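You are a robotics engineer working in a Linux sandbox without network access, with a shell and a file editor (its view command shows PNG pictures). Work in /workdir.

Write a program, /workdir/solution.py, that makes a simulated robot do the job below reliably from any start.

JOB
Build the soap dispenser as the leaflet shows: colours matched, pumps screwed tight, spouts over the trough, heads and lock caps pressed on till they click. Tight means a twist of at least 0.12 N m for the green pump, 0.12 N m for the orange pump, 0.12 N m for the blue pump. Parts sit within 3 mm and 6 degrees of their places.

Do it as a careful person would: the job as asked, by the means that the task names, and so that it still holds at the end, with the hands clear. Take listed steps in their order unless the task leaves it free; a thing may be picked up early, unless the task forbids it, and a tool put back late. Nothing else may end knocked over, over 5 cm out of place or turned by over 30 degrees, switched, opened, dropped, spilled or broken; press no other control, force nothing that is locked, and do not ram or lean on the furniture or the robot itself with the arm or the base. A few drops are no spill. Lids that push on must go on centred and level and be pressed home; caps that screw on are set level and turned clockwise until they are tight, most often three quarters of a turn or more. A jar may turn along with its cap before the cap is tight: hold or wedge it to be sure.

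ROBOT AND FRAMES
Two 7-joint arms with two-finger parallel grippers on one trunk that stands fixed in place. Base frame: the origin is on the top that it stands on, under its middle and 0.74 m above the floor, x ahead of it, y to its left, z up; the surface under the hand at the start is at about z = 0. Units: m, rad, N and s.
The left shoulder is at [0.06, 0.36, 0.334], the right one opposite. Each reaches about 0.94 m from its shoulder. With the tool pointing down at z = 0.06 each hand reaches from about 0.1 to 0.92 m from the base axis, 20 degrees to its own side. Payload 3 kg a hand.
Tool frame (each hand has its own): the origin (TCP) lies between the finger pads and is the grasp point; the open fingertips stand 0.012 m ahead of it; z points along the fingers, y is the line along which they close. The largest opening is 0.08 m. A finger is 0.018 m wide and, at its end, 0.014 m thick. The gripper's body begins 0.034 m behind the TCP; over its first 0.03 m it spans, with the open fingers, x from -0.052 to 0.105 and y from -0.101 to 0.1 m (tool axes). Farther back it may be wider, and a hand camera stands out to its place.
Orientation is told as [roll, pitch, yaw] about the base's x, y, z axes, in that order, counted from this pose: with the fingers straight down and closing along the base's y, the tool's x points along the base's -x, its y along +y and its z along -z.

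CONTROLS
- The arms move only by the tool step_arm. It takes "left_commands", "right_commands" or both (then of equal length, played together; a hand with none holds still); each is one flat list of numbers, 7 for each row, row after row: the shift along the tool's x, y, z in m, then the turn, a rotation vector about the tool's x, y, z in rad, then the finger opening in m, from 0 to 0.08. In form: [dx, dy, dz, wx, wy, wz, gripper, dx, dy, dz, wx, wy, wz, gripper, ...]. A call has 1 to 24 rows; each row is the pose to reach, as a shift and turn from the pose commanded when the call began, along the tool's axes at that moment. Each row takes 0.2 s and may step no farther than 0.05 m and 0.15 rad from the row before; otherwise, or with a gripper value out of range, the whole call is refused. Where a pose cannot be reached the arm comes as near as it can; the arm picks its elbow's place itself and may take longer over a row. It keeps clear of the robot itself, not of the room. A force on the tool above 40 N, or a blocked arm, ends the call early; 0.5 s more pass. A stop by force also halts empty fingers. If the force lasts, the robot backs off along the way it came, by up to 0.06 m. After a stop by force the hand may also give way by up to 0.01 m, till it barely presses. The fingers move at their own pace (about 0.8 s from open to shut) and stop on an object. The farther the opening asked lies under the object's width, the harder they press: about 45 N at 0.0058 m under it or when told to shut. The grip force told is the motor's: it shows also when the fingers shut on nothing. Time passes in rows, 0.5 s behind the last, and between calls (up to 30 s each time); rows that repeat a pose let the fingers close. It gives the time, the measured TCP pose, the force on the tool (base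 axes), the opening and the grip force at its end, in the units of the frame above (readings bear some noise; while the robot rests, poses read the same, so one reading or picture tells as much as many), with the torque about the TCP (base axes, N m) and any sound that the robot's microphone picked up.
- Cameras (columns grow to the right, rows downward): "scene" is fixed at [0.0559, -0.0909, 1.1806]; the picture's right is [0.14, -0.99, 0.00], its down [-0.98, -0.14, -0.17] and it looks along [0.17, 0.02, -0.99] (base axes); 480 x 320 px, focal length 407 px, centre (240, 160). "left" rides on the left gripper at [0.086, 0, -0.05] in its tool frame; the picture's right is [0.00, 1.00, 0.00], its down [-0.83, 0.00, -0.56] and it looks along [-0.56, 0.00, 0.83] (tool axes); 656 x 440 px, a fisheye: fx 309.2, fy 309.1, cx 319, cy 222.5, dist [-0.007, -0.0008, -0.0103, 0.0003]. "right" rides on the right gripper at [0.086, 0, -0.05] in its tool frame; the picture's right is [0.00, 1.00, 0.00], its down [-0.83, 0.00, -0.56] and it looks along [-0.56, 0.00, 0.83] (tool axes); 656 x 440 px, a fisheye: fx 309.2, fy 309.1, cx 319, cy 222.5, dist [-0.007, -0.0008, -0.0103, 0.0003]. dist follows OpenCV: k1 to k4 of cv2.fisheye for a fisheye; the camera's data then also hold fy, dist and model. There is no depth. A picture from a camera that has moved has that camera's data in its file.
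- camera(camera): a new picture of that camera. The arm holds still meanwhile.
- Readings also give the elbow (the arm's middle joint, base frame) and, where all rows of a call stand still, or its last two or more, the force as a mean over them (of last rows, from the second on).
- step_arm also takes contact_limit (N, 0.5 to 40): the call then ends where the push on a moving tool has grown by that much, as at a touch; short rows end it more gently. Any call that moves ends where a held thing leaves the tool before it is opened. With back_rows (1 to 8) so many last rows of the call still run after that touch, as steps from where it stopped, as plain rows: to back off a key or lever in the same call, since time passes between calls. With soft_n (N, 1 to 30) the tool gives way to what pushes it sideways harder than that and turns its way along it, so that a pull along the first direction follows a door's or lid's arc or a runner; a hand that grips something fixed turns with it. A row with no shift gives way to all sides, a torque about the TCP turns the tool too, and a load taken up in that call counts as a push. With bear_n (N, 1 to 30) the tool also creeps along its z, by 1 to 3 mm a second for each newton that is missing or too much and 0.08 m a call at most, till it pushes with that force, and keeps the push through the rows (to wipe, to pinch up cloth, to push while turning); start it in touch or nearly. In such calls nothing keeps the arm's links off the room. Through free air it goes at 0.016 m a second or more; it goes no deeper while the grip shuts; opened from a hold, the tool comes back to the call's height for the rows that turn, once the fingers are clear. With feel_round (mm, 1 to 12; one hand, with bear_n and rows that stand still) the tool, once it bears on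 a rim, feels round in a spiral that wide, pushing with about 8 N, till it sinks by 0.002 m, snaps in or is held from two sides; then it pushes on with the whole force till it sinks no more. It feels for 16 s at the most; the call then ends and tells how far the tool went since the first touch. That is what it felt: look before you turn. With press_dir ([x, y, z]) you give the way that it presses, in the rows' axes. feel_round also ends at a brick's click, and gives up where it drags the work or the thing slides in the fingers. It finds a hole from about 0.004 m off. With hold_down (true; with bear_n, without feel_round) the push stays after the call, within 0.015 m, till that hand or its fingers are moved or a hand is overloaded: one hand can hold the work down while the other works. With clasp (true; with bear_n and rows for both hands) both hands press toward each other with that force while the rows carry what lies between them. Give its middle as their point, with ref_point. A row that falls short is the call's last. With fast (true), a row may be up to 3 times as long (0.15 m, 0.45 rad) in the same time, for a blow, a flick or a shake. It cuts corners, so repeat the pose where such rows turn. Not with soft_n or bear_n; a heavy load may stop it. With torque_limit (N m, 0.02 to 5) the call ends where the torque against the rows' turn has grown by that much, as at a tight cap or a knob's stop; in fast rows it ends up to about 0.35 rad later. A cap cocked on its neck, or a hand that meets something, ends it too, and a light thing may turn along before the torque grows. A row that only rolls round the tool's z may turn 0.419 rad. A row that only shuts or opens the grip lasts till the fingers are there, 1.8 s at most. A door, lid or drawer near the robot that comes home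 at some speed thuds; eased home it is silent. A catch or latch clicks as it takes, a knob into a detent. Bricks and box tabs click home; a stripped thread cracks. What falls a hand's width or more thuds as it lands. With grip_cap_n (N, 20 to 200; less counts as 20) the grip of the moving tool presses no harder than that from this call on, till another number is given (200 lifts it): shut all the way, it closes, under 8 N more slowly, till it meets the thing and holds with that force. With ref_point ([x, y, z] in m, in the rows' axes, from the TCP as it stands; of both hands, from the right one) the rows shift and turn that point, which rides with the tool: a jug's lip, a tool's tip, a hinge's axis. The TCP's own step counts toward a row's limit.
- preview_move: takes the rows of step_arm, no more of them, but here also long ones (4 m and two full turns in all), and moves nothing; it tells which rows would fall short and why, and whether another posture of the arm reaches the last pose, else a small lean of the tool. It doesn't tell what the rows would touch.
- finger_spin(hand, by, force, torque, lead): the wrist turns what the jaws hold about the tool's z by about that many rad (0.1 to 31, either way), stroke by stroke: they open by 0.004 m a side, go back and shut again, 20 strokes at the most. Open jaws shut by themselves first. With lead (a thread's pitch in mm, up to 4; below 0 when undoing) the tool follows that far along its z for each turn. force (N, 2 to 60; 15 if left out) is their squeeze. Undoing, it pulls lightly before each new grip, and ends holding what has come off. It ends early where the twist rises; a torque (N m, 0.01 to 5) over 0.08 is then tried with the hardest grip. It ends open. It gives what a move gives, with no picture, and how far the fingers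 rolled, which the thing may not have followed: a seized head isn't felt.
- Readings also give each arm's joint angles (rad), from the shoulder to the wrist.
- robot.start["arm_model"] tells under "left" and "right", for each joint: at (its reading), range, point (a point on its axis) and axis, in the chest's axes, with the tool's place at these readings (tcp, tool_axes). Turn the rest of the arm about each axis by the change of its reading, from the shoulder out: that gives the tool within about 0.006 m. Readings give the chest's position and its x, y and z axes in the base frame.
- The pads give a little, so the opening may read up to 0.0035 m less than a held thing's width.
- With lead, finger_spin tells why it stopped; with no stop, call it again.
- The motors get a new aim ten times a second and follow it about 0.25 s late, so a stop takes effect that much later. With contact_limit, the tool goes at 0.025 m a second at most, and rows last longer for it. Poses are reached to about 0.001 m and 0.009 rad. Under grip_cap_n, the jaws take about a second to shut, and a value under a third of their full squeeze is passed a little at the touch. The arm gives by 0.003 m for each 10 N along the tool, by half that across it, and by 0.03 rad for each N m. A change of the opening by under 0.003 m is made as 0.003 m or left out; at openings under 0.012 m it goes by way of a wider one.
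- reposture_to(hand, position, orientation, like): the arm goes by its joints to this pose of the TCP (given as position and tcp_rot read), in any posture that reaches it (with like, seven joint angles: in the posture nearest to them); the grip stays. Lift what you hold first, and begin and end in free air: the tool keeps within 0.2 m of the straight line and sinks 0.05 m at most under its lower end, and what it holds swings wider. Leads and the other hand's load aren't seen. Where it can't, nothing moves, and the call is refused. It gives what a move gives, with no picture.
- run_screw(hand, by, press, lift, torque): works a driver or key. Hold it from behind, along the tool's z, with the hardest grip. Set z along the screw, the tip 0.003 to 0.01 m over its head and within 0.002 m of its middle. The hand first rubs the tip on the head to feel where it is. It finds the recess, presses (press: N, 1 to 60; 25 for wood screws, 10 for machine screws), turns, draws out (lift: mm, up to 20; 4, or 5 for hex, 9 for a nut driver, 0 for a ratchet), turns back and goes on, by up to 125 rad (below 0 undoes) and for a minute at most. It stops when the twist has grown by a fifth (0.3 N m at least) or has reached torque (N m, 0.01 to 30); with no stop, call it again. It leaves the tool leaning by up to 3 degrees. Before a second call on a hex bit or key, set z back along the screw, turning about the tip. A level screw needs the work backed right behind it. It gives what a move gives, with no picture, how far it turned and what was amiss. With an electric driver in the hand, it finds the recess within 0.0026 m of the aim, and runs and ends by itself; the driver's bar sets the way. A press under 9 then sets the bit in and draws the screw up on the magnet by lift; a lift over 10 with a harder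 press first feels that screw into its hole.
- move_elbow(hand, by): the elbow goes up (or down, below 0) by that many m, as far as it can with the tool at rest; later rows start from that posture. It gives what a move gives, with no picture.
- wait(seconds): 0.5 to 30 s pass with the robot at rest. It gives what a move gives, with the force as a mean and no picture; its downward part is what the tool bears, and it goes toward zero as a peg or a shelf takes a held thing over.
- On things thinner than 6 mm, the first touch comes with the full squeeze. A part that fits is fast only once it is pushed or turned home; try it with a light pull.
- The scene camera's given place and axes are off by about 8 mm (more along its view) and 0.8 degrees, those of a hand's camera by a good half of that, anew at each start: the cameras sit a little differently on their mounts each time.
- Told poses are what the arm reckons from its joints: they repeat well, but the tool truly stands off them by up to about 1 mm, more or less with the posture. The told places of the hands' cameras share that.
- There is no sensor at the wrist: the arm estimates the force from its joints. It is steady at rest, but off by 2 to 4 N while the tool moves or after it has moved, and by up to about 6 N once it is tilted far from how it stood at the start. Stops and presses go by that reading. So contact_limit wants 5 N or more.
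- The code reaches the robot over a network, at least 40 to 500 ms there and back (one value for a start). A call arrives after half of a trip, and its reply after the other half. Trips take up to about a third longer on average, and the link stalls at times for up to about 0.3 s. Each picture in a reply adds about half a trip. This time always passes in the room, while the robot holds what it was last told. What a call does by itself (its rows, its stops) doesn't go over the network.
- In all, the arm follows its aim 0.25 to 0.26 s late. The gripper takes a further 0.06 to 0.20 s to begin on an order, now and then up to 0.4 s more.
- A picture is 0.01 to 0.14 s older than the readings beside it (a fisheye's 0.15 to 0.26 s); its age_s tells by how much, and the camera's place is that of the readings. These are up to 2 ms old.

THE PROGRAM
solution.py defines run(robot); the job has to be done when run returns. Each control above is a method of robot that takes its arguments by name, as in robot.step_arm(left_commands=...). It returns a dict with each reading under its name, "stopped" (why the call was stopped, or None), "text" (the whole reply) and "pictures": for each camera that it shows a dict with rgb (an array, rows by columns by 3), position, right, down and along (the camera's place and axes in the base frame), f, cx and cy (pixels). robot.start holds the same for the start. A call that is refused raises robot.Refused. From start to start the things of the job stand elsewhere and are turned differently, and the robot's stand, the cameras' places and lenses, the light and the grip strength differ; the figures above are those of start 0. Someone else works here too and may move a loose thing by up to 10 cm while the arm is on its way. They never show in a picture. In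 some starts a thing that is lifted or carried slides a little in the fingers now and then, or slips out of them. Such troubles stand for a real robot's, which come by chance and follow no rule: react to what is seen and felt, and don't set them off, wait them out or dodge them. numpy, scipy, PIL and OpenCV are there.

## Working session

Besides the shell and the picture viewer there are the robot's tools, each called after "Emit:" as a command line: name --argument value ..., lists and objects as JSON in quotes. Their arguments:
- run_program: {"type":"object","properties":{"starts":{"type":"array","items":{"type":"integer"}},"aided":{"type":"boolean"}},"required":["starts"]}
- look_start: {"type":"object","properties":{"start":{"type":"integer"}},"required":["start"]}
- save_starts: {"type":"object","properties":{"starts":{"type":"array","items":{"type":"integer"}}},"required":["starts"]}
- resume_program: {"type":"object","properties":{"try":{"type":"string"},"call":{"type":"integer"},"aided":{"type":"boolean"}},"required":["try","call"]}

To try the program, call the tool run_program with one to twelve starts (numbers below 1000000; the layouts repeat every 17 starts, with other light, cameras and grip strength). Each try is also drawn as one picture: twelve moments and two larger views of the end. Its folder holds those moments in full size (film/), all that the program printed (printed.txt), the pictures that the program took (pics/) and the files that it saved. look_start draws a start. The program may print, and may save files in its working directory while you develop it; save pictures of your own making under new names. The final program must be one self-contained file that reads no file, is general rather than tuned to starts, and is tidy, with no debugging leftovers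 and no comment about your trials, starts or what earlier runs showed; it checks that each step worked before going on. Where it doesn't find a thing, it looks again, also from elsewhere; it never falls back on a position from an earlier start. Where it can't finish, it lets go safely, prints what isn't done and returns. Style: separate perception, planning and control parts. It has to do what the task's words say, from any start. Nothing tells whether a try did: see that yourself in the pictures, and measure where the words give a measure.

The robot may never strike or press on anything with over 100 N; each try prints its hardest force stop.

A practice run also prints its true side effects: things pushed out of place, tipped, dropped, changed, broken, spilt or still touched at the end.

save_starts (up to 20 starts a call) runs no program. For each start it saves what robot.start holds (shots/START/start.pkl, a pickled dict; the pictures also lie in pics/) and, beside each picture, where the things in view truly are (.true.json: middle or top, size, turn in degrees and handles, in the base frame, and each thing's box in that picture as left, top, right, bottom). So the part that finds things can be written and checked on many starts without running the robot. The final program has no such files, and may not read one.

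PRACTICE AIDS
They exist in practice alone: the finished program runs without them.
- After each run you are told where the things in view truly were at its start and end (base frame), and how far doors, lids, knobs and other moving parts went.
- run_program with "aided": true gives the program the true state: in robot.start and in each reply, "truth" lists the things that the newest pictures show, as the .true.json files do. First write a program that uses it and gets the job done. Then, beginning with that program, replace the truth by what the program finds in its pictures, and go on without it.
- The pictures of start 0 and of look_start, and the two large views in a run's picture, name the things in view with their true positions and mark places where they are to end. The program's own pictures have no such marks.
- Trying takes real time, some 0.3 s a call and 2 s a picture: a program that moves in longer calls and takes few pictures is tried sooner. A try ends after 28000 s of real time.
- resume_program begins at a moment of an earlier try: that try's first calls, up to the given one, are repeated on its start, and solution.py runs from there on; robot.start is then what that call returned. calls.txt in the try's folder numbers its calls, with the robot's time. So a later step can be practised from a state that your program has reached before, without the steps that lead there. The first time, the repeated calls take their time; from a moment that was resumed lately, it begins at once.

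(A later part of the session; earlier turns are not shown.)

```bash
cd /workdir; cat src/f_find.py
```

```text
# ======================================================================================
# Perception: finding things on the table
# ======================================================================================

LIKELY = 0.38   # support from which a thing counts as being where it was thought to be


def table_tint(views):
    """The commonest tint that the views show on the table in front of the robot."""
    points = np.stack(np.meshgrid(np.arange(0.1, 0.6, 0.004), np.arange(-0.45, 0.45, 0.004), [0.0]), -1).reshape(-1, 3)
    tints = np.vstack([view.raw_tint.at(pixels)[view.clear.at(pixels) > 0.99]
                       for view in views for pixels in [view.project(points)]])
    tint = np.median(tints, 0)
    for radius in (0.1, 0.06, 0.04, 0.03, 0.03):
        tint = tints[np.linalg.norm(tints - tint, axis=1) < radius].mean(0)
    return tint


def top_heights(kind, place, cells):
    """Height of a thing's top over each of the table's points; minus infinity beside the thing."""
    eye, local = np.r_[place[:2, 3], 50], inverse(place)
    rays = unit(np.c_[cells.reshape(-1, 2), np.zeros(cells.size // 2)] - eye)
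    depths = kind.shape.cast(apply(local, eye), rays @ local[:3, :3].T)[0]
    return (eye[2] + depths * rays[:, 2]).reshape(cells.shape[:-1])


class Survey:
    """What several views show of a part of the table, laid on level planes and seen from above."""

    CELL = 2.5 * MM
    LAYER = 3 * MM

    def __init__(self, views, low=(-0.15, -0.95), high=(0.85, 1.05)):
        self.views = views
        self.classes = [view.classes() for view in views]
        self.cells = np.stack(np.meshgrid(*(np.arange(a, b, self.CELL) for a, b in zip(low, high)), indexing="ij"), -1)
        self.layers = {}
        self.known = []
        self.seated = []

    def erase(self, boxes, tints):
        """Takes out of the views what is explained by boxes with these tints."""
        corners = boxes.grown(2 * MM).corners()
        for view, classes in zip(self.views, self.classes):
            mask = np.zeros(classes.shape[:2], np.uint8)
            for box in corners:
                if view.within(view.project(box), -60).any():
                    seams = view.project(np.linspace(box[:, None], box, 3).reshape(-1, 3))
                    cv2.fillConvexPoly(mask, cv2.convexHull(seams.round().astype(np.int32)), 1)
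            mask = cv2.dilate(mask, np.ones((3, 3))) > 0
            erased = classes[mask] * np.isin(CLASSES, tints)
            classes[mask] -= erased
            classes[mask, -1] += erased.sum(1, dtype=np.uint8)
        self.layers.clear()

    def window(self, point, reach):
        """The part of the survey that lies round a point."""
        window = copy.copy(self)
        steps = np.arange(-reach, reach, self.CELL)
        window.cells, window.layers = point[:2] + np.stack(np.meshgrid(steps, steps, indexing="ij"), -1), {}
        return window

    def know(self, things):
        for thing in things:
            self.erase(thing.hull, [thing.tint, "grey", "glare"] + ["wood"] * (thing.tint == "orange"))
            self.known.append(thing)

    def layer(self, height):
        """For each tint, the share of the views that show it at each point of the plane. Near views count more."""
        height = round(height / self.LAYER) * self.LAYER
        if height not in self.layers:
            points = np.dstack([self.cells, np.full(self.cells.shape[:2], height)]).astype(np.float32)
            shown = 0
            for view, classes in zip(self.views, self.classes):
                rays = apply(inverse(view.pose).astype(np.float32), points)
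                pixels, weight = view.pixels(rays).astype(np.float32), np.sum(rays ** 2, -1, keepdims=True) ** -1.5
                shown += weight / 255 * cv2.remap(classes, pixels, None, cv2.INTER_LINEAR)
            self.layers[height] = dict(zip(CLASSES, np.moveaxis(shown / (shown[..., :-1].sum(-1, keepdims=True) + 0.3), -1, 0)))
        return self.layers[height]

    def table(self):
        """Where the table ends: its least and its greatest x and y."""
        shown = self.layer(0)["table"] > 0.6
        xs, ys = self.cells[:, 0, 0], self.cells[0, :, 1]
        ends = []
        for places, shares, low in ((xs, shown[:, abs(ys) < 0.5].mean(1), 0), (ys, shown[(xs > 0.1) & (xs < 0.7)].mean(0), -0.4)):
            bare = places[shares < 0.08]
            ends.append((bare[bare < low].max(initial=places[0]), bare[bare > 0.45].min(initial=places[-1])))
        return np.transpose(ends)

    def matches(self, thing, rest, count=2, yaws=None):
        """The poses at which the footprint of the thing, resting so, best matches its tint; each with its score."""
        kind = thing.kind
        low, high = kind.shape.outline.at(rest).bounds()
        reach = math.hypot(*np.maximum(-low[0], high[0])[:2])
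        half = math.ceil(reach / self.CELL) + 6
        steps = self.CELL * np.arange(-3 * half, 3 * half + 1) / 3
        tops = top_heights(kind, rest, np.stack(np.meshgrid(steps, steps, indexing="ij"), -1))
        level = apply(rest, (0, 0, kind.level * MM))[2]
        inside = (tops > -MM) & (tops < level + 65 * MM)
        away = ndimage.distance_transform_edt(~inside) * self.CELL / 3
        around = (away > 2 * MM) & (away < 11 * MM) & np.isinf(tops)
        template = cv2.blur(9 * (inside / inside.sum() - around / around.sum()), (3, 3))

        layer = self.layer(level)
        evidence = np.maximum(layer[thing.tint] + 0.7 * layer["glare"] - layer["table"], 0)
        if yaws is None:
            period = 2 * math.pi / (1 if tilt_of(rest) else kind.turns)
            yaws = [0] if kind.turns == ROUND else np.arange(0, period, max(3 * MM / reach, 0.03))
        best, best_yaw = np.full(evidence.shape, -1.0, np.float32), np.zeros(evidence.shape)
        for yaw in yaws:
            turn = cv2.getRotationMatrix2D((3 * half, 3 * half), math.degrees(yaw), 1)
            scores = cv2.filter2D(evidence, -1, cv2.warpAffine(template, turn, template.shape)[::3, ::3],
                                  borderType=cv2.BORDER_CONSTANT)
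            best_yaw[scores > best] = yaw
            best = np.maximum(best, scores)
        peaks = np.argwhere((best == ndimage.maximum_filter(best, 9)) & (best > 0.08))
        peaks = sorted(map(tuple, peaks), key=lambda peak: -best[peak])[:count]
        return [(float(best[peak]), planar(*self.cells[peak], 0, best_yaw[peak]) @ rest) for peak in peaks]

    def shows(self, thing, place):
        """The share of the thing's tint along its middle line, were it at the place."""
        low, high = thing.kind.shape.outline.bounds()
        points = apply(place, np.linspace((0.8 * low[0, 0], 0, 0), (0.8 * high[0, 0], 0, 0), 12))
        layer = self.layer(place[2, 3] + thing.kind.level * MM)[thing.tint]
        return ndimage.map_coordinates(layer, ((points[:, :2] - self.cells[0, 0]) / self.CELL).T, order=1).mean()

    def nearest(self, place, count=4):
        """The views that show a place best."""
        point = apply(place, [(0, 0, 0.01)])
        views = [view for view in self.views if view.within(view.project(point))[0] and not view.hidden(point, self.known)[0]]
        return sorted(views, key=lambda view: distance(view.pose, place))[:count] or self.views[:1]

    def fit(self, thing, place, shift=3):
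        return fit_resting(thing, place, self.nearest(place), shift, self.known, self.seated if thing.kind is STAND else ())

    def find(self, thing):
        """The likeliest fit of the thing anywhere in the survey, or None."""
        matches = [match for rest in thing.kind.rests for match in self.matches(thing, rest, 5)]
        belief, best = 0.0, None
        for score, place in sorted(matches, key=lambda match: -match[0]):
            for twin in thing.kind.twins if 0.5 * math.sqrt(score) > belief else ():
                found = self.fit(thing, upright(place) @ planar(yaw=twin) @ inverse(upright(place)) @ place)
                if math.sqrt(score) * found.weight ** 2 > belief:
                    belief, best = math.sqrt(score) * found.weight ** 2, found
        return best

    def tumbled(self, thing):
        """The pose, turned any way, with the most of the thing's tint in it and the least beside it. Bred from random poses."""
        layers = [self.layer(height) for height in np.arange(0, CLUTTER + 0.03, self.LAYER)]
        volume = np.dstack([(layer[thing.tint] - layer["table"]) / (1 + layer["known"]) for layer in layers])
        origin, voxel = np.r_[self.cells[0, 0], 0], np.array([self.CELL, self.CELL, self.LAYER])
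        middle = thing.kind.shape.outline.poses[0]
        edges = apply(inverse(middle), RANDOM.permutation(thing.kind.shape.points)[:70])
        outward = np.sign(edges) * (np.abs(edges) > thing.kind.shape.outline.halves - 3 * MM)
        body = np.vstack([edges - 1.5 * MM * outward, edges + 6 * MM * outward])
        weights = np.r_[np.ones(len(edges)), -0.6 * outward.any(1)] / len(edges)
        odds = np.maximum(volume, 0.001).ravel().astype(float) ** 4
        centres = origin + voxel * np.transpose(np.unravel_index(RANDOM.choice(len(odds), 12000, p=odds / odds.sum()), volume.shape))
        turns = (Rotation.from_rotvec(RANDOM.uniform(-math.pi, math.pi, (12000, 1)) * (0, 0, 1))
                 * Rotation.from_rotvec(RANDOM.normal(size=(12000, 3)) * RANDOM.uniform(0, 1, (12000, 1)) * (1.6, 0.6, 0)))
        for step in MM * np.array([8, 6, 5, 4, 3, 2, 1.5, 1, 0.7, 0]):
            points = centres[:, None] + body @ turns.as_matrix().swapaxes(1, 2)
            fill = ndimage.map_coordinates(volume, ((points - origin) / voxel).T, order=1, mode="nearest").T @ weights
            lowest = points[:, :len(edges), 2].min(1)
            parents = np.repeat(np.argsort(np.maximum(-50 * lowest, np.minimum(5 * lowest, 0.1)) - fill)[:150], 30)
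            steps = step * RANDOM.normal(size=(len(parents), 6)) * RANDOM.uniform(0, 1, (len(parents), 1))
            centres = centres[parents] + steps[:, :3]
            turns = turns[parents] * Rotation.from_rotvec(steps[:, 3:] / levers(thing))
        return pose(centres[0], turns[0].as_rotvec()) @ inverse(middle)


def upright(place):
    return planar(*place[:3, 3], yaw_of(place))


def levers(thing):
    """How far the thing reaches out from each of its three axes."""
    halves = thing.kind.shape.outline.halves[0]
    return np.maximum(np.roll(halves, 1), np.roll(halves, 2))


def turned_over(thing, place, turn):
    """The pose turned about the thing's middle."""
    middle = thing.kind.shape.outline.poses[0]
    return place @ middle @ pose(turn=turn) @ inverse(middle)


def lettering(place, views, scenery):
    """How much whiter a plate at the place is where its lettering belongs than where it would be upside down."""
    total = 0.0
    for view in views:
        face = math.copysign(2 * MM, apply(inverse(place), view.pose[:3, 3])[1])
        rows = [apply(place, np.linspace((-0.016, face, z), (0.016, face, z), 24)) for z in (0.0107, 0.0217)]
        tints = [view.raw_tint.at(view.project(row)) - view.camera.table_tint - TINTS["grey"] for row in rows]
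        shown = ~view.hidden(rows[0], scenery) & ~view.hidden(rows[1], scenery)
        total += np.sum((np.linalg.norm(tints[0], axis=1) - np.linalg.norm(tints[1], axis=1))[shown])
    return total


def right_way_up(thing, place, views, scenery):
    """The pose itself, or for a fallen plate its twin if the lettering says so."""
    if thing.kind is PLATE and tilt_of(place) > 0.2 and lettering(place, views, scenery) < 0:
        return turned_over(thing, place, (0, math.pi, 0))
    return place


def fit_resting(thing, place, views, shift, scenery, riders=()):
    """Fit of a thing that may be off by that many millimetres. Its height and tilt are known, unless it lies askew."""
    turns = np.degrees(shift * MM / levers(thing)) + 0.2
    if thing.askew:
        return fit(thing, place, views, spread(shift, shift, shift, *turns), scenery, place @ thing.kind.shape.outline.poses[0])
    yaw = 0 if thing.kind.turns == ROUND else turns.min()
    found = fit(thing, place, views, spread(shift, shift, 0.5, 0, 0, yaw), scenery, upright(place), riders)
    return replace(found, pose=raised(found.pose, place[2, 3] - found.pose[2, 3]))


def survey_of(world, views):
    """A survey of the table without the robot and the leaflet."""
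    survey = Survey(views, world.table[0] + 0.025, world.table[1] - 0.025)
    survey.erase(ROBOT_FEET, ["grey", "glare"])
    survey.seated = world.seated
    if world.leaflet.pose is not None:
        survey.erase(world.leaflet.hull.grown(np.array([15, 8, 3]) * MM), CLASSES[1:])
        survey.known.append(world.leaflet)
    return survey


def fit_leaflet(world, place, views):
    for shift in (10, 4):
        place = fit(world.leaflet, place, views, spread(shift, shift, 0.5, 0.3, 0.2, shift / 6), [], upright(place)).pose
    return place


def find_leaflet(world, views):
    """The leaflet leans at the back of the table and faces the robot."""
    matches = survey_of(world, views).matches(world.leaflet, LEAFLET.rests[0], 1, np.radians(np.arange(-160, -20, 2)))
    return fit_leaflet(world, matches[0][1], views) if matches else None


def find_fallen(world, survey, part):
    """Where a part lies that has fallen: anywhere in one of its usual ways, or askew near the place where it fell."""
    tumbled = survey.window(part.pose[:3, 3], 0.12 + levers(part).max()).tumbled(part)
    plain = survey.find(replace(part, askew=False))
    guesses = [turned_over(part, tumbled, (quarter * math.pi / 2, 0, 0)) for quarter in range(4)]
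    guesses += [part.pose, world.goal(part)] + ([plain.pose] if plain else [])
    found = max((survey.fit(part, guess, shift) for guess in guesses for shift in (2, 5)), key=lambda fitted: fitted.weight)
    for shift in (4, 3, 2, 1):
        found = max(found, survey.fit(part, found.pose, shift), key=lambda fitted: fitted.weight)
    if part.kind in (BAR, PLATE) and found.pose[2, 2] < -0.3:
        found.pose = turned_over(part, found.pose, (math.pi, 0, 0))
    on_its_head = part.kind in (BOTTLE, CAP) and found.pose[2, 2] < -0.3
    if plain and plain.weight > found.weight - (0.2 if on_its_head else 0.07):
        found, part.askew = plain, False
    return found


def stays(world, survey, thing):
    """The fit of a thing at its last known place, or for a plate in a slot of the holder; None if it has no such place."""
    if thing.kind is PLATE and world.holder.pose is not None and not thing.askew:
        slot = max((world.holder.pose @ slot for slot in HOLDER_SLOTS), key=lambda slot: survey.shows(thing, slot))
        if survey.shows(thing, slot) > 0.3:
            return Fit(slot, 1.0, 0)
    if thing.pose is None:
        return None
    riders = world.seated if thing is world.stand else []
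    return fit_resting(thing, thing.pose, survey.nearest(thing.pose), 3, world.besides(thing, *riders), riders)


def find_again(world, survey, thing):
    """Where a thing is now: at its last known place, unless the views leave doubt and another place fits much better."""
    if thing.askew:
        return find_fallen(world, survey, thing)
    if thing.kind is HOLDER and thing.pose is None:
        def plates_in(strip):
            return sum(survey.shows(plate, strip @ slot) for plate in world.of_kind(PLATE) for slot in HOLDER_SLOTS)

        strips = [place for _, place in survey.matches(thing, np.eye(4))]
        return survey.fit(thing, max(strips, key=plates_in)) if strips else None
    here = stays(world, survey, thing)
    if here and here.support > thing.kind.sure + 0.1:
        return here
    elsewhere = survey.find(thing)
    return elsewhere if elsewhere and (not here or elsewhere.support > here.support + 0.08) else here


def sits(world, part, place):
    """Whether a part at the place is in its seat, if not yet pressed or screwed home."""
    goal = raised(world.goal(part, place), part.kind.proud / 2)
    corners = part.kind.shape.outline.corners()[0]
    off = apply(place, corners) - apply(goal, corners)
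    return math.hypot(*off.mean(0)[:2]) < 3 * MM and np.abs(off[:, 2]).max() < part.kind.proud / 2 + 2.8 * MM


def carrier_of(world, part):
    """The fixture on which a part rests, if any."""
    if world.stand.pose is not None and sits(world, part, part.pose):
        return world.stand
    carrier = {PLATE: world.holder, PUMP: world.rack, HEAD: world.board, BAR: world.cradle}.get(part.kind)
    if carrier and carrier.pose is not None and part.pose[2, 3] > 4 * MM:
        return carrier if carrier.kind.shape.outline.at(carrier.pose).gaps_to_points(part.pose[None, :3, 3]).min() < 5 * MM else None
    return None


def locate(world, views):
    """Finds all that is not seated: first what has stayed in place, then the rest, big things first.

    Returns the things about which the views leave doubt.
    """
    if world.leaflet.pose is not None:
        world.leaflet.pose = fit_leaflet(world, world.leaflet.pose, views)
    survey, doubtful = survey_of(world, views), []

    def accept(thing, found):
        world.move(thing, right_way_up(thing, found.pose, survey.nearest(found.pose), survey.known))
        survey.know([thing] + survey.seated * (thing is world.stand))

    things = [thing for kind in (STAND, BAR, BOTTLE, PUMP, TROUGH, RACK, HOLDER, BOARD, PLATE, HEAD, CAP)
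              for thing in world.of_kind(kind) if not thing.seated and not thing.in_hand]
    for thing in things:
        found = None if thing.pose is None or thing.askew else stays(world, survey, thing)
        if found and found.support > thing.kind.sure + 0.1:
            accept(thing, found)
    for thing in sorted((thing for thing in things if thing not in survey.known), key=lambda thing: thing.askew):
        found = find_again(world, survey, thing)
        if found is None or found.support < thing.kind.sure:
            doubtful.append(thing)
        if found:
            accept(thing, found)
    bar = world.part(BAR)
    if bar.loose and not bar.askew and bar.pose[2, 3] > 6 * MM:
        world.cradle.pose = planar(*bar.pose[:2, 3], 0, yaw_of(bar.pose))
    for part in world.parts:
        if part.loose:
            part.on = None if part in doubtful else carrier_of(world, part)
            if part.seated:
                part.pose, part.askew = world.goal(part, part.pose), False
    return doubtful


def relocate_stand(world, views):
    """Finds the stand near its last known place. Tells whether the views leave no doubt."""
    survey = survey_of(world, views).window(world.stand.pose[:3, 3], 0.28)
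    survey.know(world.besides(world.stand, world.leaflet, *world.seated))
    found = find_again(world, survey, world.stand)
    if found.support > STAND.sure + 0.1:
        world.move(world.stand, found.pose)
    return found.support > STAND.sure + 0.1


# ======================================================================================
# Perception: close looks while at work
# ======================================================================================

def confirm(world, thing, views, shift, or_hide=False):
    """Corrects the pose of a thing that may be off by some millimetres. Tells whether the views show it there."""
    riders = world.seated if thing is world.stand else []
    found = fit_resting(thing, thing.pose, views, shift, world.besides(thing, *riders), riders)
    there = found.support > min(LIKELY, thing.kind.sure - 0.05) and distance(found.pose, thing.pose) < 10 * MM
    if there:
        world.move(thing, found.pose)
    return there or or_hide and found.count < 60


def sighted(world, thing, views):
    """Like confirm, for a thing that was last seen from afar."""
    return confirm(world, thing, views, 3) and confirm(world, thing, views, 1)


def fit_head(head, views, scenery):
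    """A head rests level or nods on its spout. Gives its pose and whether it nods."""
    def fitted(rest, askew):
        place = planar(*head.pose[:2, 3], 0, yaw_of(head.pose)) @ rest
        for some, shift in ((views[:1], 3), (views[:1], 1), (views, 1)):
            found = fit_resting(replace(head, askew=askew), place, some, shift, scenery)
            place = found.pose
        return found

    level = max((fitted(rest, False) for rest in HEAD.rests if rest is not NODDING), key=lambda found: found.support)
    nodding = fitted(NODDING, True)
    return (nodding.pose, True) if nodding.support > level.support + 0.1 else (level.pose, False)


def examine(world, part, views):
    """Settles how a part lies that is about to be taken. Tells whether it is still there in the last of the views."""
    scenery = world.besides(part)
    if fit_resting(part, part.pose, views[-1:], 1, scenery).support < LIKELY / 2:
        return False
    if part.kind is HEAD and tilt_of(part.pose) < 0.6:
        part.pose, part.askew = fit_head(part, views, scenery)
    part.pose = right_way_up(part, part.pose, views, scenery)
    return confirm(world, part, views, 1)


def fit_in_hand(world, part, held, view):
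    """The part's pose in the tool's frame: about where it was, unless the view clearly shows that it has slid."""
    pivot = upright(view.tool @ planar(yaw=math.pi / 2)) @ planar(yaw=math.pi / 2)
    place, give, blur = view.tool @ held, spread(*part.kind.give), spread(0.5, 0.4, 0.4, 0.4, 0.6, 0.6)
    steady, slid = (fit(part, place, [view], play, world.things, pivot) for play in (blur, np.maximum(blur, give)))
    scan = EdgeScan(part, steady.pose, view, world.things, 2)
    moves = np.sum(scan.pull * (apply(slid.pose @ inverse(steady.pose), scan.points) - scan.points), 1)
    found = slid if slid.support > steady.support + 0.11 and np.sum(np.abs(moves) > 3) > 2 else steady
    move = inverse(pivot) @ found.pose @ inverse(place) @ pivot
    move = pose(*np.split(np.r_[move[:3, 3], turn_of(move)] * (give > 0), 2))
    return replace(found, pose=inverse(view.tool) @ pivot @ move @ inverse(pivot) @ place)


def fit_in_seat(world, part, views):
    """The fit of a part that should be in its seat, or None if the views do not show it there."""
    tilts = np.degrees(1.5 * MM / levers(part))
    found = fit(part, raised(part.pose, part.kind.proud / 2), views, spread(0.7, 0.7, 2.5, *tilts[:2], 0.3), world.besides(part))
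    return found if found.support > min(LIKELY, part.kind.sure - 0.05) and sits(world, part, found.pose) else None
```

```bash
cd /workdir; sed -n 1,300p src/g_plan.py
```

```text
# ======================================================================================
# Planning: free space, postures, paths and transfers
# ======================================================================================

# Balls that cover the arm: link, centre in the link's frame, radius (mm).
BALLS = np.array([
    (0, 0, 0, 25, 88), (0, 0, 0, 70, 88), (0, 0, 0, 140, 74), (1, 0, 0, -130, 65), (1, 0, -30, -60, 65),
    (1, 0, -70, 0, 64), (1, 0, 0, 0, 64), (2, 0, 0, 70, 64), (2, 0, -60, 35, 62), (2, 0, -120, 0, 62),
    (2, 0, -180, 0, 62), (3, 0, 0, -90, 60), (3, 40, 25, -45, 58), (3, 83, 55, 0, 58), (4, 0, 0, 0, 58),
    (4, 0, 0, 55, 58), (4, -40, 45, 25, 58), (4, -83, 95, 0, 60), (5, 0, 0, -230, 60), (5, 0, 40, -180, 50),
    (5, 0, 75, -130, 38), (5, 0, 85, -75, 40), (5, 0, 80, 0, 54), (5, 0, 30, 0, 54), (6, 0, 0, 0, 54),
    (6, 45, 0, 0, 50), (6, 88, 35, 0, 50), (6, 88, -12, 0, 50), (7, 0, 0, 70, 48)])
BALL_LINKS, BALL_CENTRES, BALL_RADII = BALLS[:, 0], MM * BALLS[:, 1:4], MM * BALLS[:, 4]
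TRUNK_BALLS, MOVING_BALLS, WRIST_BALLS, ARM_BALLS = slice(0, 10), slice(5, None), slice(20, None), slice(0, 21)

# The plates of the arms, and the foot and the pole of the scene camera.
ROBOT_FITTINGS = Boxes.spanning(
    [((-0.095, 0.08), (side * 0.265, side * 0.455), (0, 0.025)) for side in (-1, 1)]
    + [((-0.045, 0.045), (-0.045, 0.045), (0, 0.06)), ((-0.06, 0.035), (-0.035, 0.035), (0, 0.092)),
       ((-0.1, 0.076), (-0.028, 0.028), (0.09, 0.111)), ((-0.2, 0.022), (-0.028, 0.028), (0.1, 0.3)),
       ((-0.25, 0), (-0.035, 0.035), (0.3, 1.2))])
ROBOT_FEET = Boxes.joined([ROBOT_FITTINGS, Boxes.spanning([((-0.03, 0.13), (side * 0.285, side * 0.435), (0, 0.1)) for side in (-1, 1)])])

FINGER_GAP = 0.0008     # least room at work: for the fingers,
PALM_GAP = 0.0025       # for the rest of the hand,
LINK_GAP = 0.02         # and for the arm
SELF_GAP = 0.0145       # between the parts of one arm
OTHER_GAP = 0.03        # between the two arms
TRAVEL_GAP = 0.025      # room wanted round the hand and its load on the way
JOINT_SLACK = 0.05
AGILITY = 0.035
PARK = np.array([0, -0.55, 0, -1.75, 0, 1.2, math.pi / 4])
PEER = np.array([0, -0.4, 0, -1.9, 0, 0.95, math.pi / 4])
DOWNWARD = 0.6          # pitch of the tool at which its camera looks straight down


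def ball_centres(frames):
    links = frames[..., BALL_LINKS, :3, :]
    return (links[..., :3] @ BALL_CENTRES[:, :, None])[..., 0] + links[..., 3]


def ball_gap(centres, radii, other_centres, other_radii):
    apart = np.linalg.norm(centres[..., :, None, :] - other_centres[..., None, :, :], axis=-1)
    return (apart - radii[:, None] - other_radii).min((-1, -2))


def arm_balls(postures):
    """Centres and radii of the balls that cover both arms."""
    return np.vstack([np.c_[ball_centres(ARMS[hand].frames(postures[hand])), BALL_RADII] for hand in HANDS])


def walls(ahead, left):
    return Boxes.spanning([((ahead, 2), (-2, 2), (0, 2)), ((-2, 2), (left, 2), (0, 2))])


def blanket(height, beyond=-2):
    """A layer that stands for whatever may be on the table."""
    return Boxes.spanning([((beyond, 2), (-2, 2), (-1, height))])


class Space:
    """The free space of one arm among the given things, above the given height and beside the other arm."""

    def __init__(self, world, hand, things, above=0.0, other_posture=PARK):
        self.arm = ARMS[hand]
        self.posture = world.postures[hand]
        frames = ARMS[OTHER[hand]].frames(other_posture)
        self.other_centres = ball_centres(frames)
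        room = [blanket(above), ROBOT_FITTINGS, world.room, hand_boxes(WIDEST).at(frames[-1]).grown(0.01)]
        self.obstacles = Boxes.joined(room + [thing.hull for thing in things])

    def gap(self, boxes, tools, enough=TRAVEL_GAP):
        """Room round boxes that ride with the tool, at each of the tool's poses."""
        return boxes.at(np.asarray(tools)).gaps_to(self.obstacles, enough).min(-1)

    def lets_work(self, tools, opening):
        return self.gap(PALM, tools, 0.01).min() > PALM_GAP and self.gap(fingers(opening), tools, 0.003).min() > FINGER_GAP

    def arm_gap(self, frames, boxes):
        """Room to spare round the links, and between the parts of the robot."""
        centres = ball_centres(frames)
        moving, radii = centres[..., MOVING_BALLS, :], BALL_RADII[MOVING_BALLS]
        low, high = self.obstacles.bounds()
        cloud, margin = moving.reshape(-1, len(radii), 3), radii[:, None] + LINK_GAP + 0.03
        within = (low[:, None] < cloud.max(0) + margin) & (high[:, None] > cloud.min(0) - margin)
        near = self.obstacles[within.all(2).any(1)]
        to_room = (near.gaps_to_points(moving).min(-1, initial=1) - radii).min(-1) - LINK_GAP
        hand = boxes.at(frames[..., -1, :, :])
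        to_hand = (hand.gaps_to_points(centres[..., ARM_BALLS, :]).min(-1) - BALL_RADII[ARM_BALLS]).min(-1) - SELF_GAP
        to_trunk = ball_gap(centres[..., WRIST_BALLS, :], BALL_RADII[WRIST_BALLS], centres[..., TRUNK_BALLS, :], BALL_RADII[TRUNK_BALLS])
        other_radii = BALL_RADII + np.where(BALL_LINKS > 0, OTHER_GAP, SELF_GAP)
        to_other = np.minimum((hand.gaps_to_points(self.other_centres).min(-1) - other_radii).min(-1),
                              ball_gap(moving, radii, self.other_centres, other_radii))
        return np.minimum.reduce([to_room, to_hand, to_trunk - SELF_GAP, to_other])

    def strain(self, postures):
        """How awkward the postures are: near a joint's limit, stretched out, folded up or twisted."""
        slack = np.maximum(self.arm.slack(postures), 0.01)
        stretch, fold = np.maximum(postures[..., 3] + 1.5, 0), np.maximum(-2.8 - postures[..., 3], 0)
        return 0.04 / slack + 1.2 * stretch ** 2 + 8 * fold + 0.08 * postures[..., 2] ** 2 + 0.08 * postures[..., 4] ** 2

    def course(self, tools, boxes=PALM, postures=None):
        """The easiest way for the arm to carry the tool through the poses: its cost and its posture at each."""
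        tools = densely(tools)
        postures = self.arm.postures(tools[0]) if postures is None else postures
        postures = postures[self.arm.slack(postures) > JOINT_SLACK]
        postures = postures[np.argsort(self.strain(postures))]
        tracks = postures[::max(1, len(postures) // 40), None]
        for tool in tools[1:]:
            if len(tracks):
                postures, reached = self.arm.follow(tracks[:, -1], tool)
                good = reached & (self.arm.slack(postures) > JOINT_SLACK) & (postures[:, 3] < -0.55)
                good &= np.abs(postures - tracks[:, -1]).max(1) < 0.5
                tracks = np.concatenate([tracks, postures[:, None]], 1)[good]
        costs = self.strain(tracks).max(1) + 0.05 * np.abs(tracks[:, -1] - self.posture).max(1)
        best = None
        for first in range(0, len(tracks), 8):
            some = np.argsort(costs)[first:first + 8]
            if best and costs[some[0]] > best[0]:
                break
            frames = self.arm.frames(tracks[some])
            for index, gap, agility in zip(some, self.arm_gap(frames, boxes).min(1), self.arm.agility(frames).min(1)):
                cost = costs[index] + 15 * max(0, 0.03 - gap) + 30 * max(0, 2 * AGILITY - agility)
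                if gap > 0 and agility > AGILITY and (not best or cost < best[0]):
                    best = cost, tracks[index]
        return best

    def detours(self, goal):
        """Random postures through which a path may lead: beside the straight way, and with the tool near its ends."""
        ends = np.array([self.posture, goal])
        vias = ends[0] + RANDOM.uniform(-0.3, 1.3, (250, 1)).clip(0, 1) * (ends[1] - ends[0])
        vias += RANDOM.uniform(0, 1, (250, 1)) * (PARK - vias) * (0.3, 1, 0.5, 1, 0.5, 1, 0.1)
        vias += RANDOM.uniform(0, 0.4, (250, 1)) * RANDOM.normal(size=(250, 7))
        jacobians = self.arm.jacobian(self.arm.frames(ends))
        for steps in (np.linalg.pinv(jacobians, 0.03)[..., :3], np.linalg.pinv(jacobians[:, :3] * (np.arange(7) < 4), 0.03)):
            near_ends = ends[:, None] + RANDOM.normal((0, 0, 0.1), 0.08, (2, 40, 3)) @ steps.swapaxes(1, 2)
            vias = np.vstack([vias, *near_ends])
        return vias[self.arm.slack(vias) > np.minimum(0.08, self.arm.slack(ends).min() - 0.01)]

    def path(self, goal, boxes, above):
        """Postures that lead by straight joint moves from the present one to the goal, or None.

        The arm keeps above the given height. Where an end lacks room or height, the way may lack as much near that end.
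        """
        def rooms(frames):
            tools, balls = frames[:, -1], (ball_centres(frames)[..., 2] - BALL_RADII)[:, MOVING_BALLS]
            return (np.c_[self.gap(boxes, tools), boxes.at(tools).bounds()[0][..., 2].min(1) - above],
                    np.c_[self.arm_gap(frames, boxes), balls.min(1) - LINK_GAP - above])

        ends = self.arm.frames(np.array([self.posture, goal]))
        hand_ends, link_ends = rooms(ends)
        hand_ends -= 0.3 * np.abs(hand_ends) + 0.001
        link_least = np.minimum(0, link_ends.min(0) - 0.002)
        agility = min(AGILITY, 0.7 * self.arm.agility(ends).min())

        def free(postures):
            frames = self.arm.frames(postures)
            away = np.linalg.norm(frames[:, None, -1, :3, 3] - ends[:, -1, :3, 3], axis=2)
            hand_least = np.minimum((hand_ends + 0.1 * away[..., None]).min(1), TRAVEL_GAP - 0.001)
            hand_rooms, link_rooms = rooms(frames)
            return (hand_rooms > hand_least).all(1) & (link_rooms > link_least).all(1) & (self.arm.agility(frames) > agility)

        @functools.cache
        def linked(i, j):
            count = 2 + int(np.abs(nodes[i] - nodes[j]).sum() / 0.04)
            postures = np.linspace(nodes[i], nodes[j], count)
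            return free(postures[count // 8::max(1, count // 4)]).all() and free(postures).all()

        nodes = np.array([self.posture, goal])
        if linked(0, 1):
            return [goal]
        vias = self.detours(goal)
        nodes = np.vstack([nodes, vias[free(vias)]])
        lengths = np.linalg.norm(nodes[:, None] - nodes, axis=2) + 0.3
        for _ in range(1500):
            total, before = csgraph.dijkstra(lengths, indices=0, return_predecessors=True)
            if np.isinf(total[1]):
                break
            route = [1]
            while route[0]:
                route.insert(0, before[route[0]])
            blocked = next((step for step in zip(route, route[1:]) if not linked(*sorted(step))), None)
            if blocked is None:
                return list(nodes[route[1:]])
            lengths[blocked] = lengths[blocked[::-1]] = 0
        return None


def densely(tools, step=0.02, turn=0.2):
    """The poses with more between them, on straight lines."""
    dense = [tools[0]]
    for a, b in zip(tools, tools[1:]):
        count = math.ceil(max(distance(a, b) / step, angle_between(a, b) / turn, 0.01))
        dense += between(a, b, np.arange(1, count + 1) / count)
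    return dense


def hand_boxes(opening, part=None, held=None):
    """Boxes round the hand and round the part that it holds, in the tool's frame."""
    return Boxes.joined([PALM, fingers(opening)] + ([part.kind.shape.hull.at(held)] if part else []))


@dataclass
class Load:
    """A part in a hand."""
    part: Thing
    grip: Grip
    held: np.ndarray        # the part's pose in the tool's frame
    origin: np.ndarray      # where it was taken from


@dataclass
class Visit:
    """How the hand comes to a part's place: the tool's poses from there outward, and the posture at the last."""
    place: np.ndarray
    tools: list
    posture: np.ndarray
    cost: float
    short: float = 0.0      # the part is let go that far over its place


@dataclass
class Transfer:
    """One carry of a part, to its seat or to a free spot of the table."""
    part: Thing
    hand: str
    grip: Grip
    take: Visit
    leave: Visit = None
    seats: bool = False

    @property
    def cost(self):
        return self.grip.cost + self.take.cost + (self.leave.cost if self.leave else 0)


def ways_out(tool, rise, boxes):
    """Ways from a working pose into free air, with their costs: straight up, on along the fingers, over the clutter."""
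    clear = raised(tool, rise + 0.006)
    back = -tool[:3, 2]
    steps = ((0.04, 0), (0, 0.04), (0.07, 0), (0.1, 0), (0.14, 0), (0.02, 0))
    for index, (along, up) in enumerate(steps):
        bend = shifted(clear, along * back + (0, 0, up))
        lacking = max(0, CLUTTER + TRAVEL_GAP - boxes.at(bend).bounds()[0][:, 2].min())
        for rest in sorted({lacking, lacking + 0.04, lacking / 2, 0}):
            yield 0.02 * index + 4 * abs(rest - lacking), [tool, clear, bend, raised(bend, rest)]


def visit(space, part, places, held, opening, rise):
    """The best visit to one of the places, for a part that lies at held in the tool's frame."""
    loaded = hand_boxes(opening, part, held)
    outer = Boxes.joined([loaded, fingers(WIDEST)])
    load = part.kind.shape.hull.at(held)
    working = np.array(places) @ inverse(held)
    palm_gaps, finger_gaps = space.gap(PALM, working, 0.015), space.gap(fingers(opening), working, 0.003)
    crowding = 25 * (0.015 - palm_gaps) + 100 * (0.003 - finger_gaps)
    fitting = np.flatnonzero((palm_gaps > PALM_GAP) & (finger_gaps > FINGER_GAP))
    reached = [(crowding[index] + course[0], index) for index in fitting for course in [space.course([working[index]], loaded)] if course]
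    best = None
    for least, index in sorted(reached)[:6]:
        if best and least + 0.15 > best.cost:
            break
        costs, ways = zip(*ways_out(working[index], rise, outer))
        rooms = space.gap(outer, [way[-1] for way in ways])
        costs = costs + 40 * (TRAVEL_GAP - rooms) + crowding[index]
        for cost, room, tools in sorted(zip(costs, rooms, ways), key=lambda option: option[0]):
            if best and cost > best.cost:
                break
            if room > 0.008 and space.lets_work(densely(tools, 0.01), opening):
                course = space.gap(load, densely(tools[1:], 0.01)[1:], 0.003).min() > 0.001 and space.course(tools, loaded)
                if course:
                    if not best or cost + course[0] < best.cost:
                        best = Visit(places[index], tools, course[1][-1], cost + course[0])
                    break
    return best


def spaces_among(world, things):
    return {hand: Space(world, hand, things) for hand in HANDS}


def taking(space, part, start, grip):
    """The best visit that takes the part at start with this grip, or None."""
    held = inverse(grip.tool)
    if (space.arm.hand, grip) in part.failed or PALM.gaps_to(part.kind.shape.hull.at(held), 0.01).min() < PALM_GAP:
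        return None
    places = [place @ grip.landing @ held for place in alike(part, start)]
    return visit(space, part, places, held, grip.open, max(part.kind.lift, part.kind.entry * part.askew))


def takes(spaces, part, start, grips):
    """The ways to take the part at start, the plainest grips first."""
    for grip, hand in itertools.product(sorted(grips, key=lambda grip: grip.cost), HANDS):
        take = taking(spaces[hand], part, start, grip)
        if take:
            yield Transfer(part, hand, grip, take)


def varied(grip, turn, rough):
    """A grip near the given one. A rough one may also be askew and off centre."""
```

```bash
cd /workdir; sed -n 300,560p src/g_plan.py
```

```text
    """A grip near the given one. A rough one may also be askew and off centre."""
    spare = min(abs(grip.drag) + 0.003, (WIDEST - grip.width - 0.008) / 2)
    rise, shift, tilt, slew, drag = RANDOM.uniform(-1, 1, 5) * (0.002, 0.004, 0.11, 0.13 * rough, 0.005 * rough)
    tool = turn @ raised(grip.tool, rise) @ pose((shift, 0, 0), (0, tilt, 0))
    return Grip(tool, grip.width, max(grip.cost, ROUGH * rough), np.clip(grip.drag + drag, -spare, spare), slew)


def odd_grips(spaces, part, place, rough):
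    """For a cramped place: the roomiest of many grips that lie between the usual ones."""
    feet = arm_balls({hand: PARK for hand in HANDS})[np.tile(BALL_LINKS == 0, 2)]
    space, fitting, rated = spaces[HANDS[0]], [], []
    for usual in part.kind.grips if rough else part.kind.fine_grips:
        odd = [varied(usual, turn, rough) for turn in part.kind.symmetries * (240 // part.kind.turns)]
        tools = np.array([place @ grip.landing for grip in odd])
        rooms = np.minimum.reduce([(PALM.at(tools).gaps_to_points(feet[:, :3]).min(-1) - feet[:, 3]).min(-1) - SELF_GAP,
                                   space.gap(PALM, tools) - PALM_GAP, 4 * (space.gap(fingers(usual.open), tools) - FINGER_GAP)])
        fitting += [(rooms[index], odd[index], tools[index]) for index in np.flatnonzero(rooms > 0)[:40]]
    for index, space in itertools.product(RANDOM.permutation(len(fitting))[:400], spaces.values()):
        room, grip, tool = fitting[index]
        postures = space.arm.postures(tool, 40)
        postures = postures[space.arm.slack(postures) > JOINT_SLACK]
        if len(postures):
            rated.append((min(room, space.arm_gap(space.arm.frames(postures), PALM).max()), grip))
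    return list(dict.fromkeys(grip for room, grip in sorted(rated, key=lambda option: -option[0]) if room > 0))[:30]


def leaving(space, part, place, grip, held, rise):
    """The best visit that leaves the part at the place, or a little over it where the fingers need the room."""
    for short in sorted({0, part.kind.fall}):
        leave = visit(space, part, alike(part, raised(place, short)), held, grip.open, max(rise - short, 0.004))
        if leave:
            return replace(leave, place=raised(leave.place, -short), short=short)
    return None


class Seating:
    """The ways to carry a part to its seat in one grip, among the given things."""

    def __init__(self, world, part, things):
        self.part, self.goal, self.spaces = part, world.goal(part), spaces_among(world, things)
        self.leave = functools.cache(self._leave)

    def _leave(self, hand, grip):
        return leaving(self.spaces[hand], self.part, self.goal, grip, inverse(grip.tool), self.part.kind.entry)

    def _reached_with(self, grips):
        return any((hand, grip) not in self.part.failed and self.leave(hand, grip) for grip in grips for hand in HANDS)

    def grips(self):
        """The grips worth trying: the usual ones, or odd ones where those do not reach the seat; none if it is shut off."""
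        grips = self.part.kind.fine_grips
        if not self._reached_with(grips):
            grips = odd_grips(self.spaces, self.part, raised(self.goal, self.part.kind.fall), False)
        return sorted(grips, key=lambda grip: grip.cost) if self._reached_with(grips) else []

    def cheapest(self, start):
        """The cheapest way from start, or None."""
        best = None
        for grip, hand in itertools.product(self.grips, HANDS):
            if best and grip.cost + 0.2 > best.cost:
                break
            take = self.leave(hand, grip) and taking(self.spaces[hand], self.part, start, grip)
            way = take and Transfer(self.part, hand, grip, take, self.leave(hand, grip), True)
            if way and (not best or way.cost < best.cost):
                best = way
        return best


def easiest_takes(world, part, things, count, grips=None):
    ways = itertools.islice(takes(spaces_among(world, things), part, part.pose, grips or part.kind.grips), count)
    return sorted(ways, key=lambda way: way.cost)


def ease(world, part, things):
    return min([way.cost for way in easiest_takes(world, part, things, 2)], default=np.inf)


def at_its_turn(world, part):
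    """The other things as they will stand once all parts before this one are seated."""
    earlier = world.parts[:world.parts.index(part)]
    return [replace(other, pose=world.goal(other)) for other in earlier] + world.besides(part, *earlier)


def free_spots(world, part, hand):
    """Places on the table for the part, far from everything else and handy for the hand; the best first."""
    low, high = np.maximum(world.table[0] + 0.15, (0.14, -0.75)), np.minimum(world.table[1] - 0.15, (0.62, 0.75))
    yaws = np.arange(0, 2 * math.pi / part.kind.turns, math.pi / 4)
    spots = np.array([planar(x, y, 0, yaw) for x in np.arange(low[0], high[0], 0.04)
                      for y in np.arange(low[1], high[1], 0.04) for yaw in yaws])
    column = part.kind.shape.outline.grown(np.array([0, 0, 0.1]))
    others = Boxes.joined([ROBOT_FEET] + [thing.hull for thing in world.besides(part)])
    room = column.at(spots).gaps_to(others, 0.12)[:, 0]
    reach = np.linalg.norm(spots[:, :2, 3] - ARMS[hand].base[:2, 3], axis=1)
    onward = np.linalg.norm(spots[:, :2, 3] - world.stand.pose[:2, 3], axis=1)
    costs = 4 * np.maximum(np.abs(reach - 0.45) - 0.12, 0) + onward - 12 * room
    chosen = []
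    for index in np.argsort(costs):
        if room[index] > 0.03 and all(distance(spots[index], spot) + 0.1 * angle_between(spots[index], spot) > 0.07 for spot in chosen):
            chosen.append(spots[index])
            yield spots[index]
            if len(chosen) == 20:
                return


class Relaying:
    """The ways to set a part down on a free spot, from which it can go on to its seat."""

    def __init__(self, world, part):
        self.world, self.part = world, part
        self.spaces = spaces_among(world, world.besides(part))
        self.seating = Seating(world, part, at_its_turn(world, part))
        self.stands_up = functools.cache(lambda hand, grip: self.upright(hand, grip, inverse(grip.tool)))

    def _visits(self, hand, grip, held, rests):
        """Visits to the free spots: the easy ones as they come, then the others."""
        hard = []
        for spot, rest in itertools.product(free_spots(self.world, self.part, hand), rests):
            leave = leaving(self.spaces[hand], self.part, spot @ rest, grip, held, 0)
            if leave and leave.cost < 2.5:
                yield leave
            elif leave:
                hard.append(leave)
        yield from sorted(hard, key=lambda leave: leave.cost)[:4]

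    def upright(self, hand, grip, held, limit=np.inf):
        """A visit that leaves the part upright where it can be seated for less than the limit, or None."""
        for leave in self._visits(hand, grip, held, [np.eye(4)]):
            onward = self.seating.cheapest(leave.place)
            if onward and onward.cost < limit:
                return leave
        return None

    def flat(self, hand, grip, held):
        """A visit that lays a plate flat where another grip can stand it up, or None."""
        for leave in self._visits(hand, grip, held, [FLAT, planar(yaw=math.pi) @ FLAT]) if self.part.kind is PLATE else ():
            ways = takes(self.spaces, self.part, leave.place, RIGHTING)
            if any(way.take.cost < 2 and self.stands_up(way.hand, way.grip) for way in ways):
                return leave
        return None


def relay(world, part, limit=np.inf, grips=None):
    """A way to bring the part out into the open, or None."""
    relaying = Relaying(world, part)
    if part.kind is PUMP or not relaying.seating.grips:
        return None
    ways = easiest_takes(world, part, world.besides(part), 12, grips)[:5]
    for leave in [functools.partial(relaying.upright, limit=limit)] + [relaying.flat] * math.isinf(limit):
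        for way in ways:
            way.leave = leave(way.hand, way.grip, inverse(way.grip.tool))
            if way.leave:
                return way
    return None


def hemmed_in(world, part):
    """A way to bring a part out into the open that none of the usual grips can take, or None."""
    odd = odd_grips(spaces_among(world, world.besides(part)), part, part.pose, True)
    return relay(world, part, grips=odd) if odd else None


def near(thing, other, reach):
    return thing.kind.shape.outline.at(thing.pose).gaps_to(other.kind.shape.outline.at(other.pose), reach)[0] < reach


def next_transfer(world, part):
    """The next carry on the way to seating the part, or None.

    A later part that the growing dispenser would shut in is fetched out first. A part that cannot go to its seat
    in one grip is set down in the open. If no hand can get at it or at its seat, a neighbour is.
    """
    loose = [other for other in world.parts if other is not part and other.loose]
    for other in loose:
        if near(other, world.stand, 0.12):
            later = ease(world, other, at_its_turn(world, other))
            now = ease(world, other, world.besides(other)) if later > 2 else later
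            way = hemmed_in(world, other) if np.isinf(now) else later > now + 1.5 and relay(world, other)
            if way:
                return way
    seating = Seating(world, part, world.besides(part))
    way = seating.cheapest(part.pose)
    if way and way.cost < way.take.cost + ROUGH:
        return way
    way = relay(world, part, way.cost - way.take.cost - 1 if way else np.inf) or way
    cramped = part if seating.grips else replace(part, pose=seating.goal)
    neighbours = sorted((other for other in loose if near(other, cramped, 0.1)), key=lambda other: distance(other.pose, cramped.pose))
    return way or next(filter(None, (relay(world, other) for other in neighbours)), None) or hemmed_in(world, part)


def placing(world, hand, load, seats):
    """Where a load goes: to its seat if that is wanted and can be done, or else to a free spot, or back."""
    part, grip, held, relaying = load.part, load.grip, load.held, Relaying(world, load.part)
    space = relaying.spaces[hand]
    seat = seats and not grip.rough and leaving(space, part, world.goal(part), grip, held, part.kind.entry)
    leave = (seat or part.kind is not PUMP and relaying.upright(hand, grip, held) or relaying.flat(hand, grip, held)
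             or leaving(space, part, load.origin, grip, held, part.kind.lift))
    return Transfer(part, hand, grip, None, leave, bool(seat))


@dataclass
class Stance:
    """How a hand works straight down on a seated part: the tool's poses from there upward, and its sweep to each side."""
    hand: str
    tools: list
    posture: np.ndarray
    sweep: float


def stance(world, part, height, opening, sweeps):
    """The easiest stance with the tool that high over the part's seat, or None."""
    best, boxes = (np.inf, None), hand_boxes(opening)
    for hand, space in spaces_among(world, world.besides(part)).items():
        for sweep, yaw in itertools.product(sweeps, np.radians(np.arange(0, 360, 30))):
            tool = world.goal(part) @ planar(z=height, yaw=yaw) @ TOOL_DOWN
            tools = [tool @ planar(yaw=sweep), tool @ planar(yaw=-sweep), tool @ planar(z=-0.06)]
            course = space.lets_work(densely(tools), opening) and space.course(tools, boxes)
            cost = course and course[0] + 2 * (sweeps[0] - sweep) - 100 * space.gap(fingers(opening), densely(tools), 0.008).min()
            if course and cost < best[0]:
                best = cost, Stance(hand, [tool, tools[-1]], course[1][-1], sweep)
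    return best[1]


def sight(point, ray, yaw, pitch, mount):
    """The tool's pose at which the point lies at the end of the ray, which is told in the camera's frame."""
    tool = planar(yaw=yaw) @ pose(turn=(0, pitch, 0)) @ TOOL_DOWN
    return shifted(tool, point - apply(tool @ mount, ray))


def vantages(world, hands, point, distances, count, taken=()):
    """Hands and postures that show the point from as many different sides as possible, in a handy order.

    A hand with a load looks past it.
    """
    options = []
    for hand in hands:
        space, boxes, mount = Space(world, hand.name, world.things, CLUTTER + 0.015), hand.boxes, hand.camera.mount
        ray = unit(np.array([0.7 if hand.load else 0, 0, 1]))
        for yaw, pitch in itertools.product(np.radians(np.arange(-135, 181, 45) + RANDOM.uniform(-15, 15)), (0, DOWNWARD)):
            for away in distances:
                tool = sight(point, away * ray, yaw, pitch, mount)
                course = space.gap(boxes, [tool])[0] >= TRAVEL_GAP and space.course([tool], boxes)
                if course:
                    options.append((course[0] + 3 * away, hand.name, course[1][-1], tool @ mount))
                    break
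    chosen = []
    while options and len(chosen) < count:
        eyes = [*taken, *(option[3] for option in chosen)]
        novelty = [min([angle_between(eye, other) + 4 * distance(eye, other) for other in eyes], default=0) - cost
                   for cost, _, _, eye in options]
        chosen.append(options.pop(np.argmax(novelty)))
    return [(hand, posture) for _, hand, posture, _ in sorted(chosen, key=lambda option: (option[1], option[2][6]))]
```

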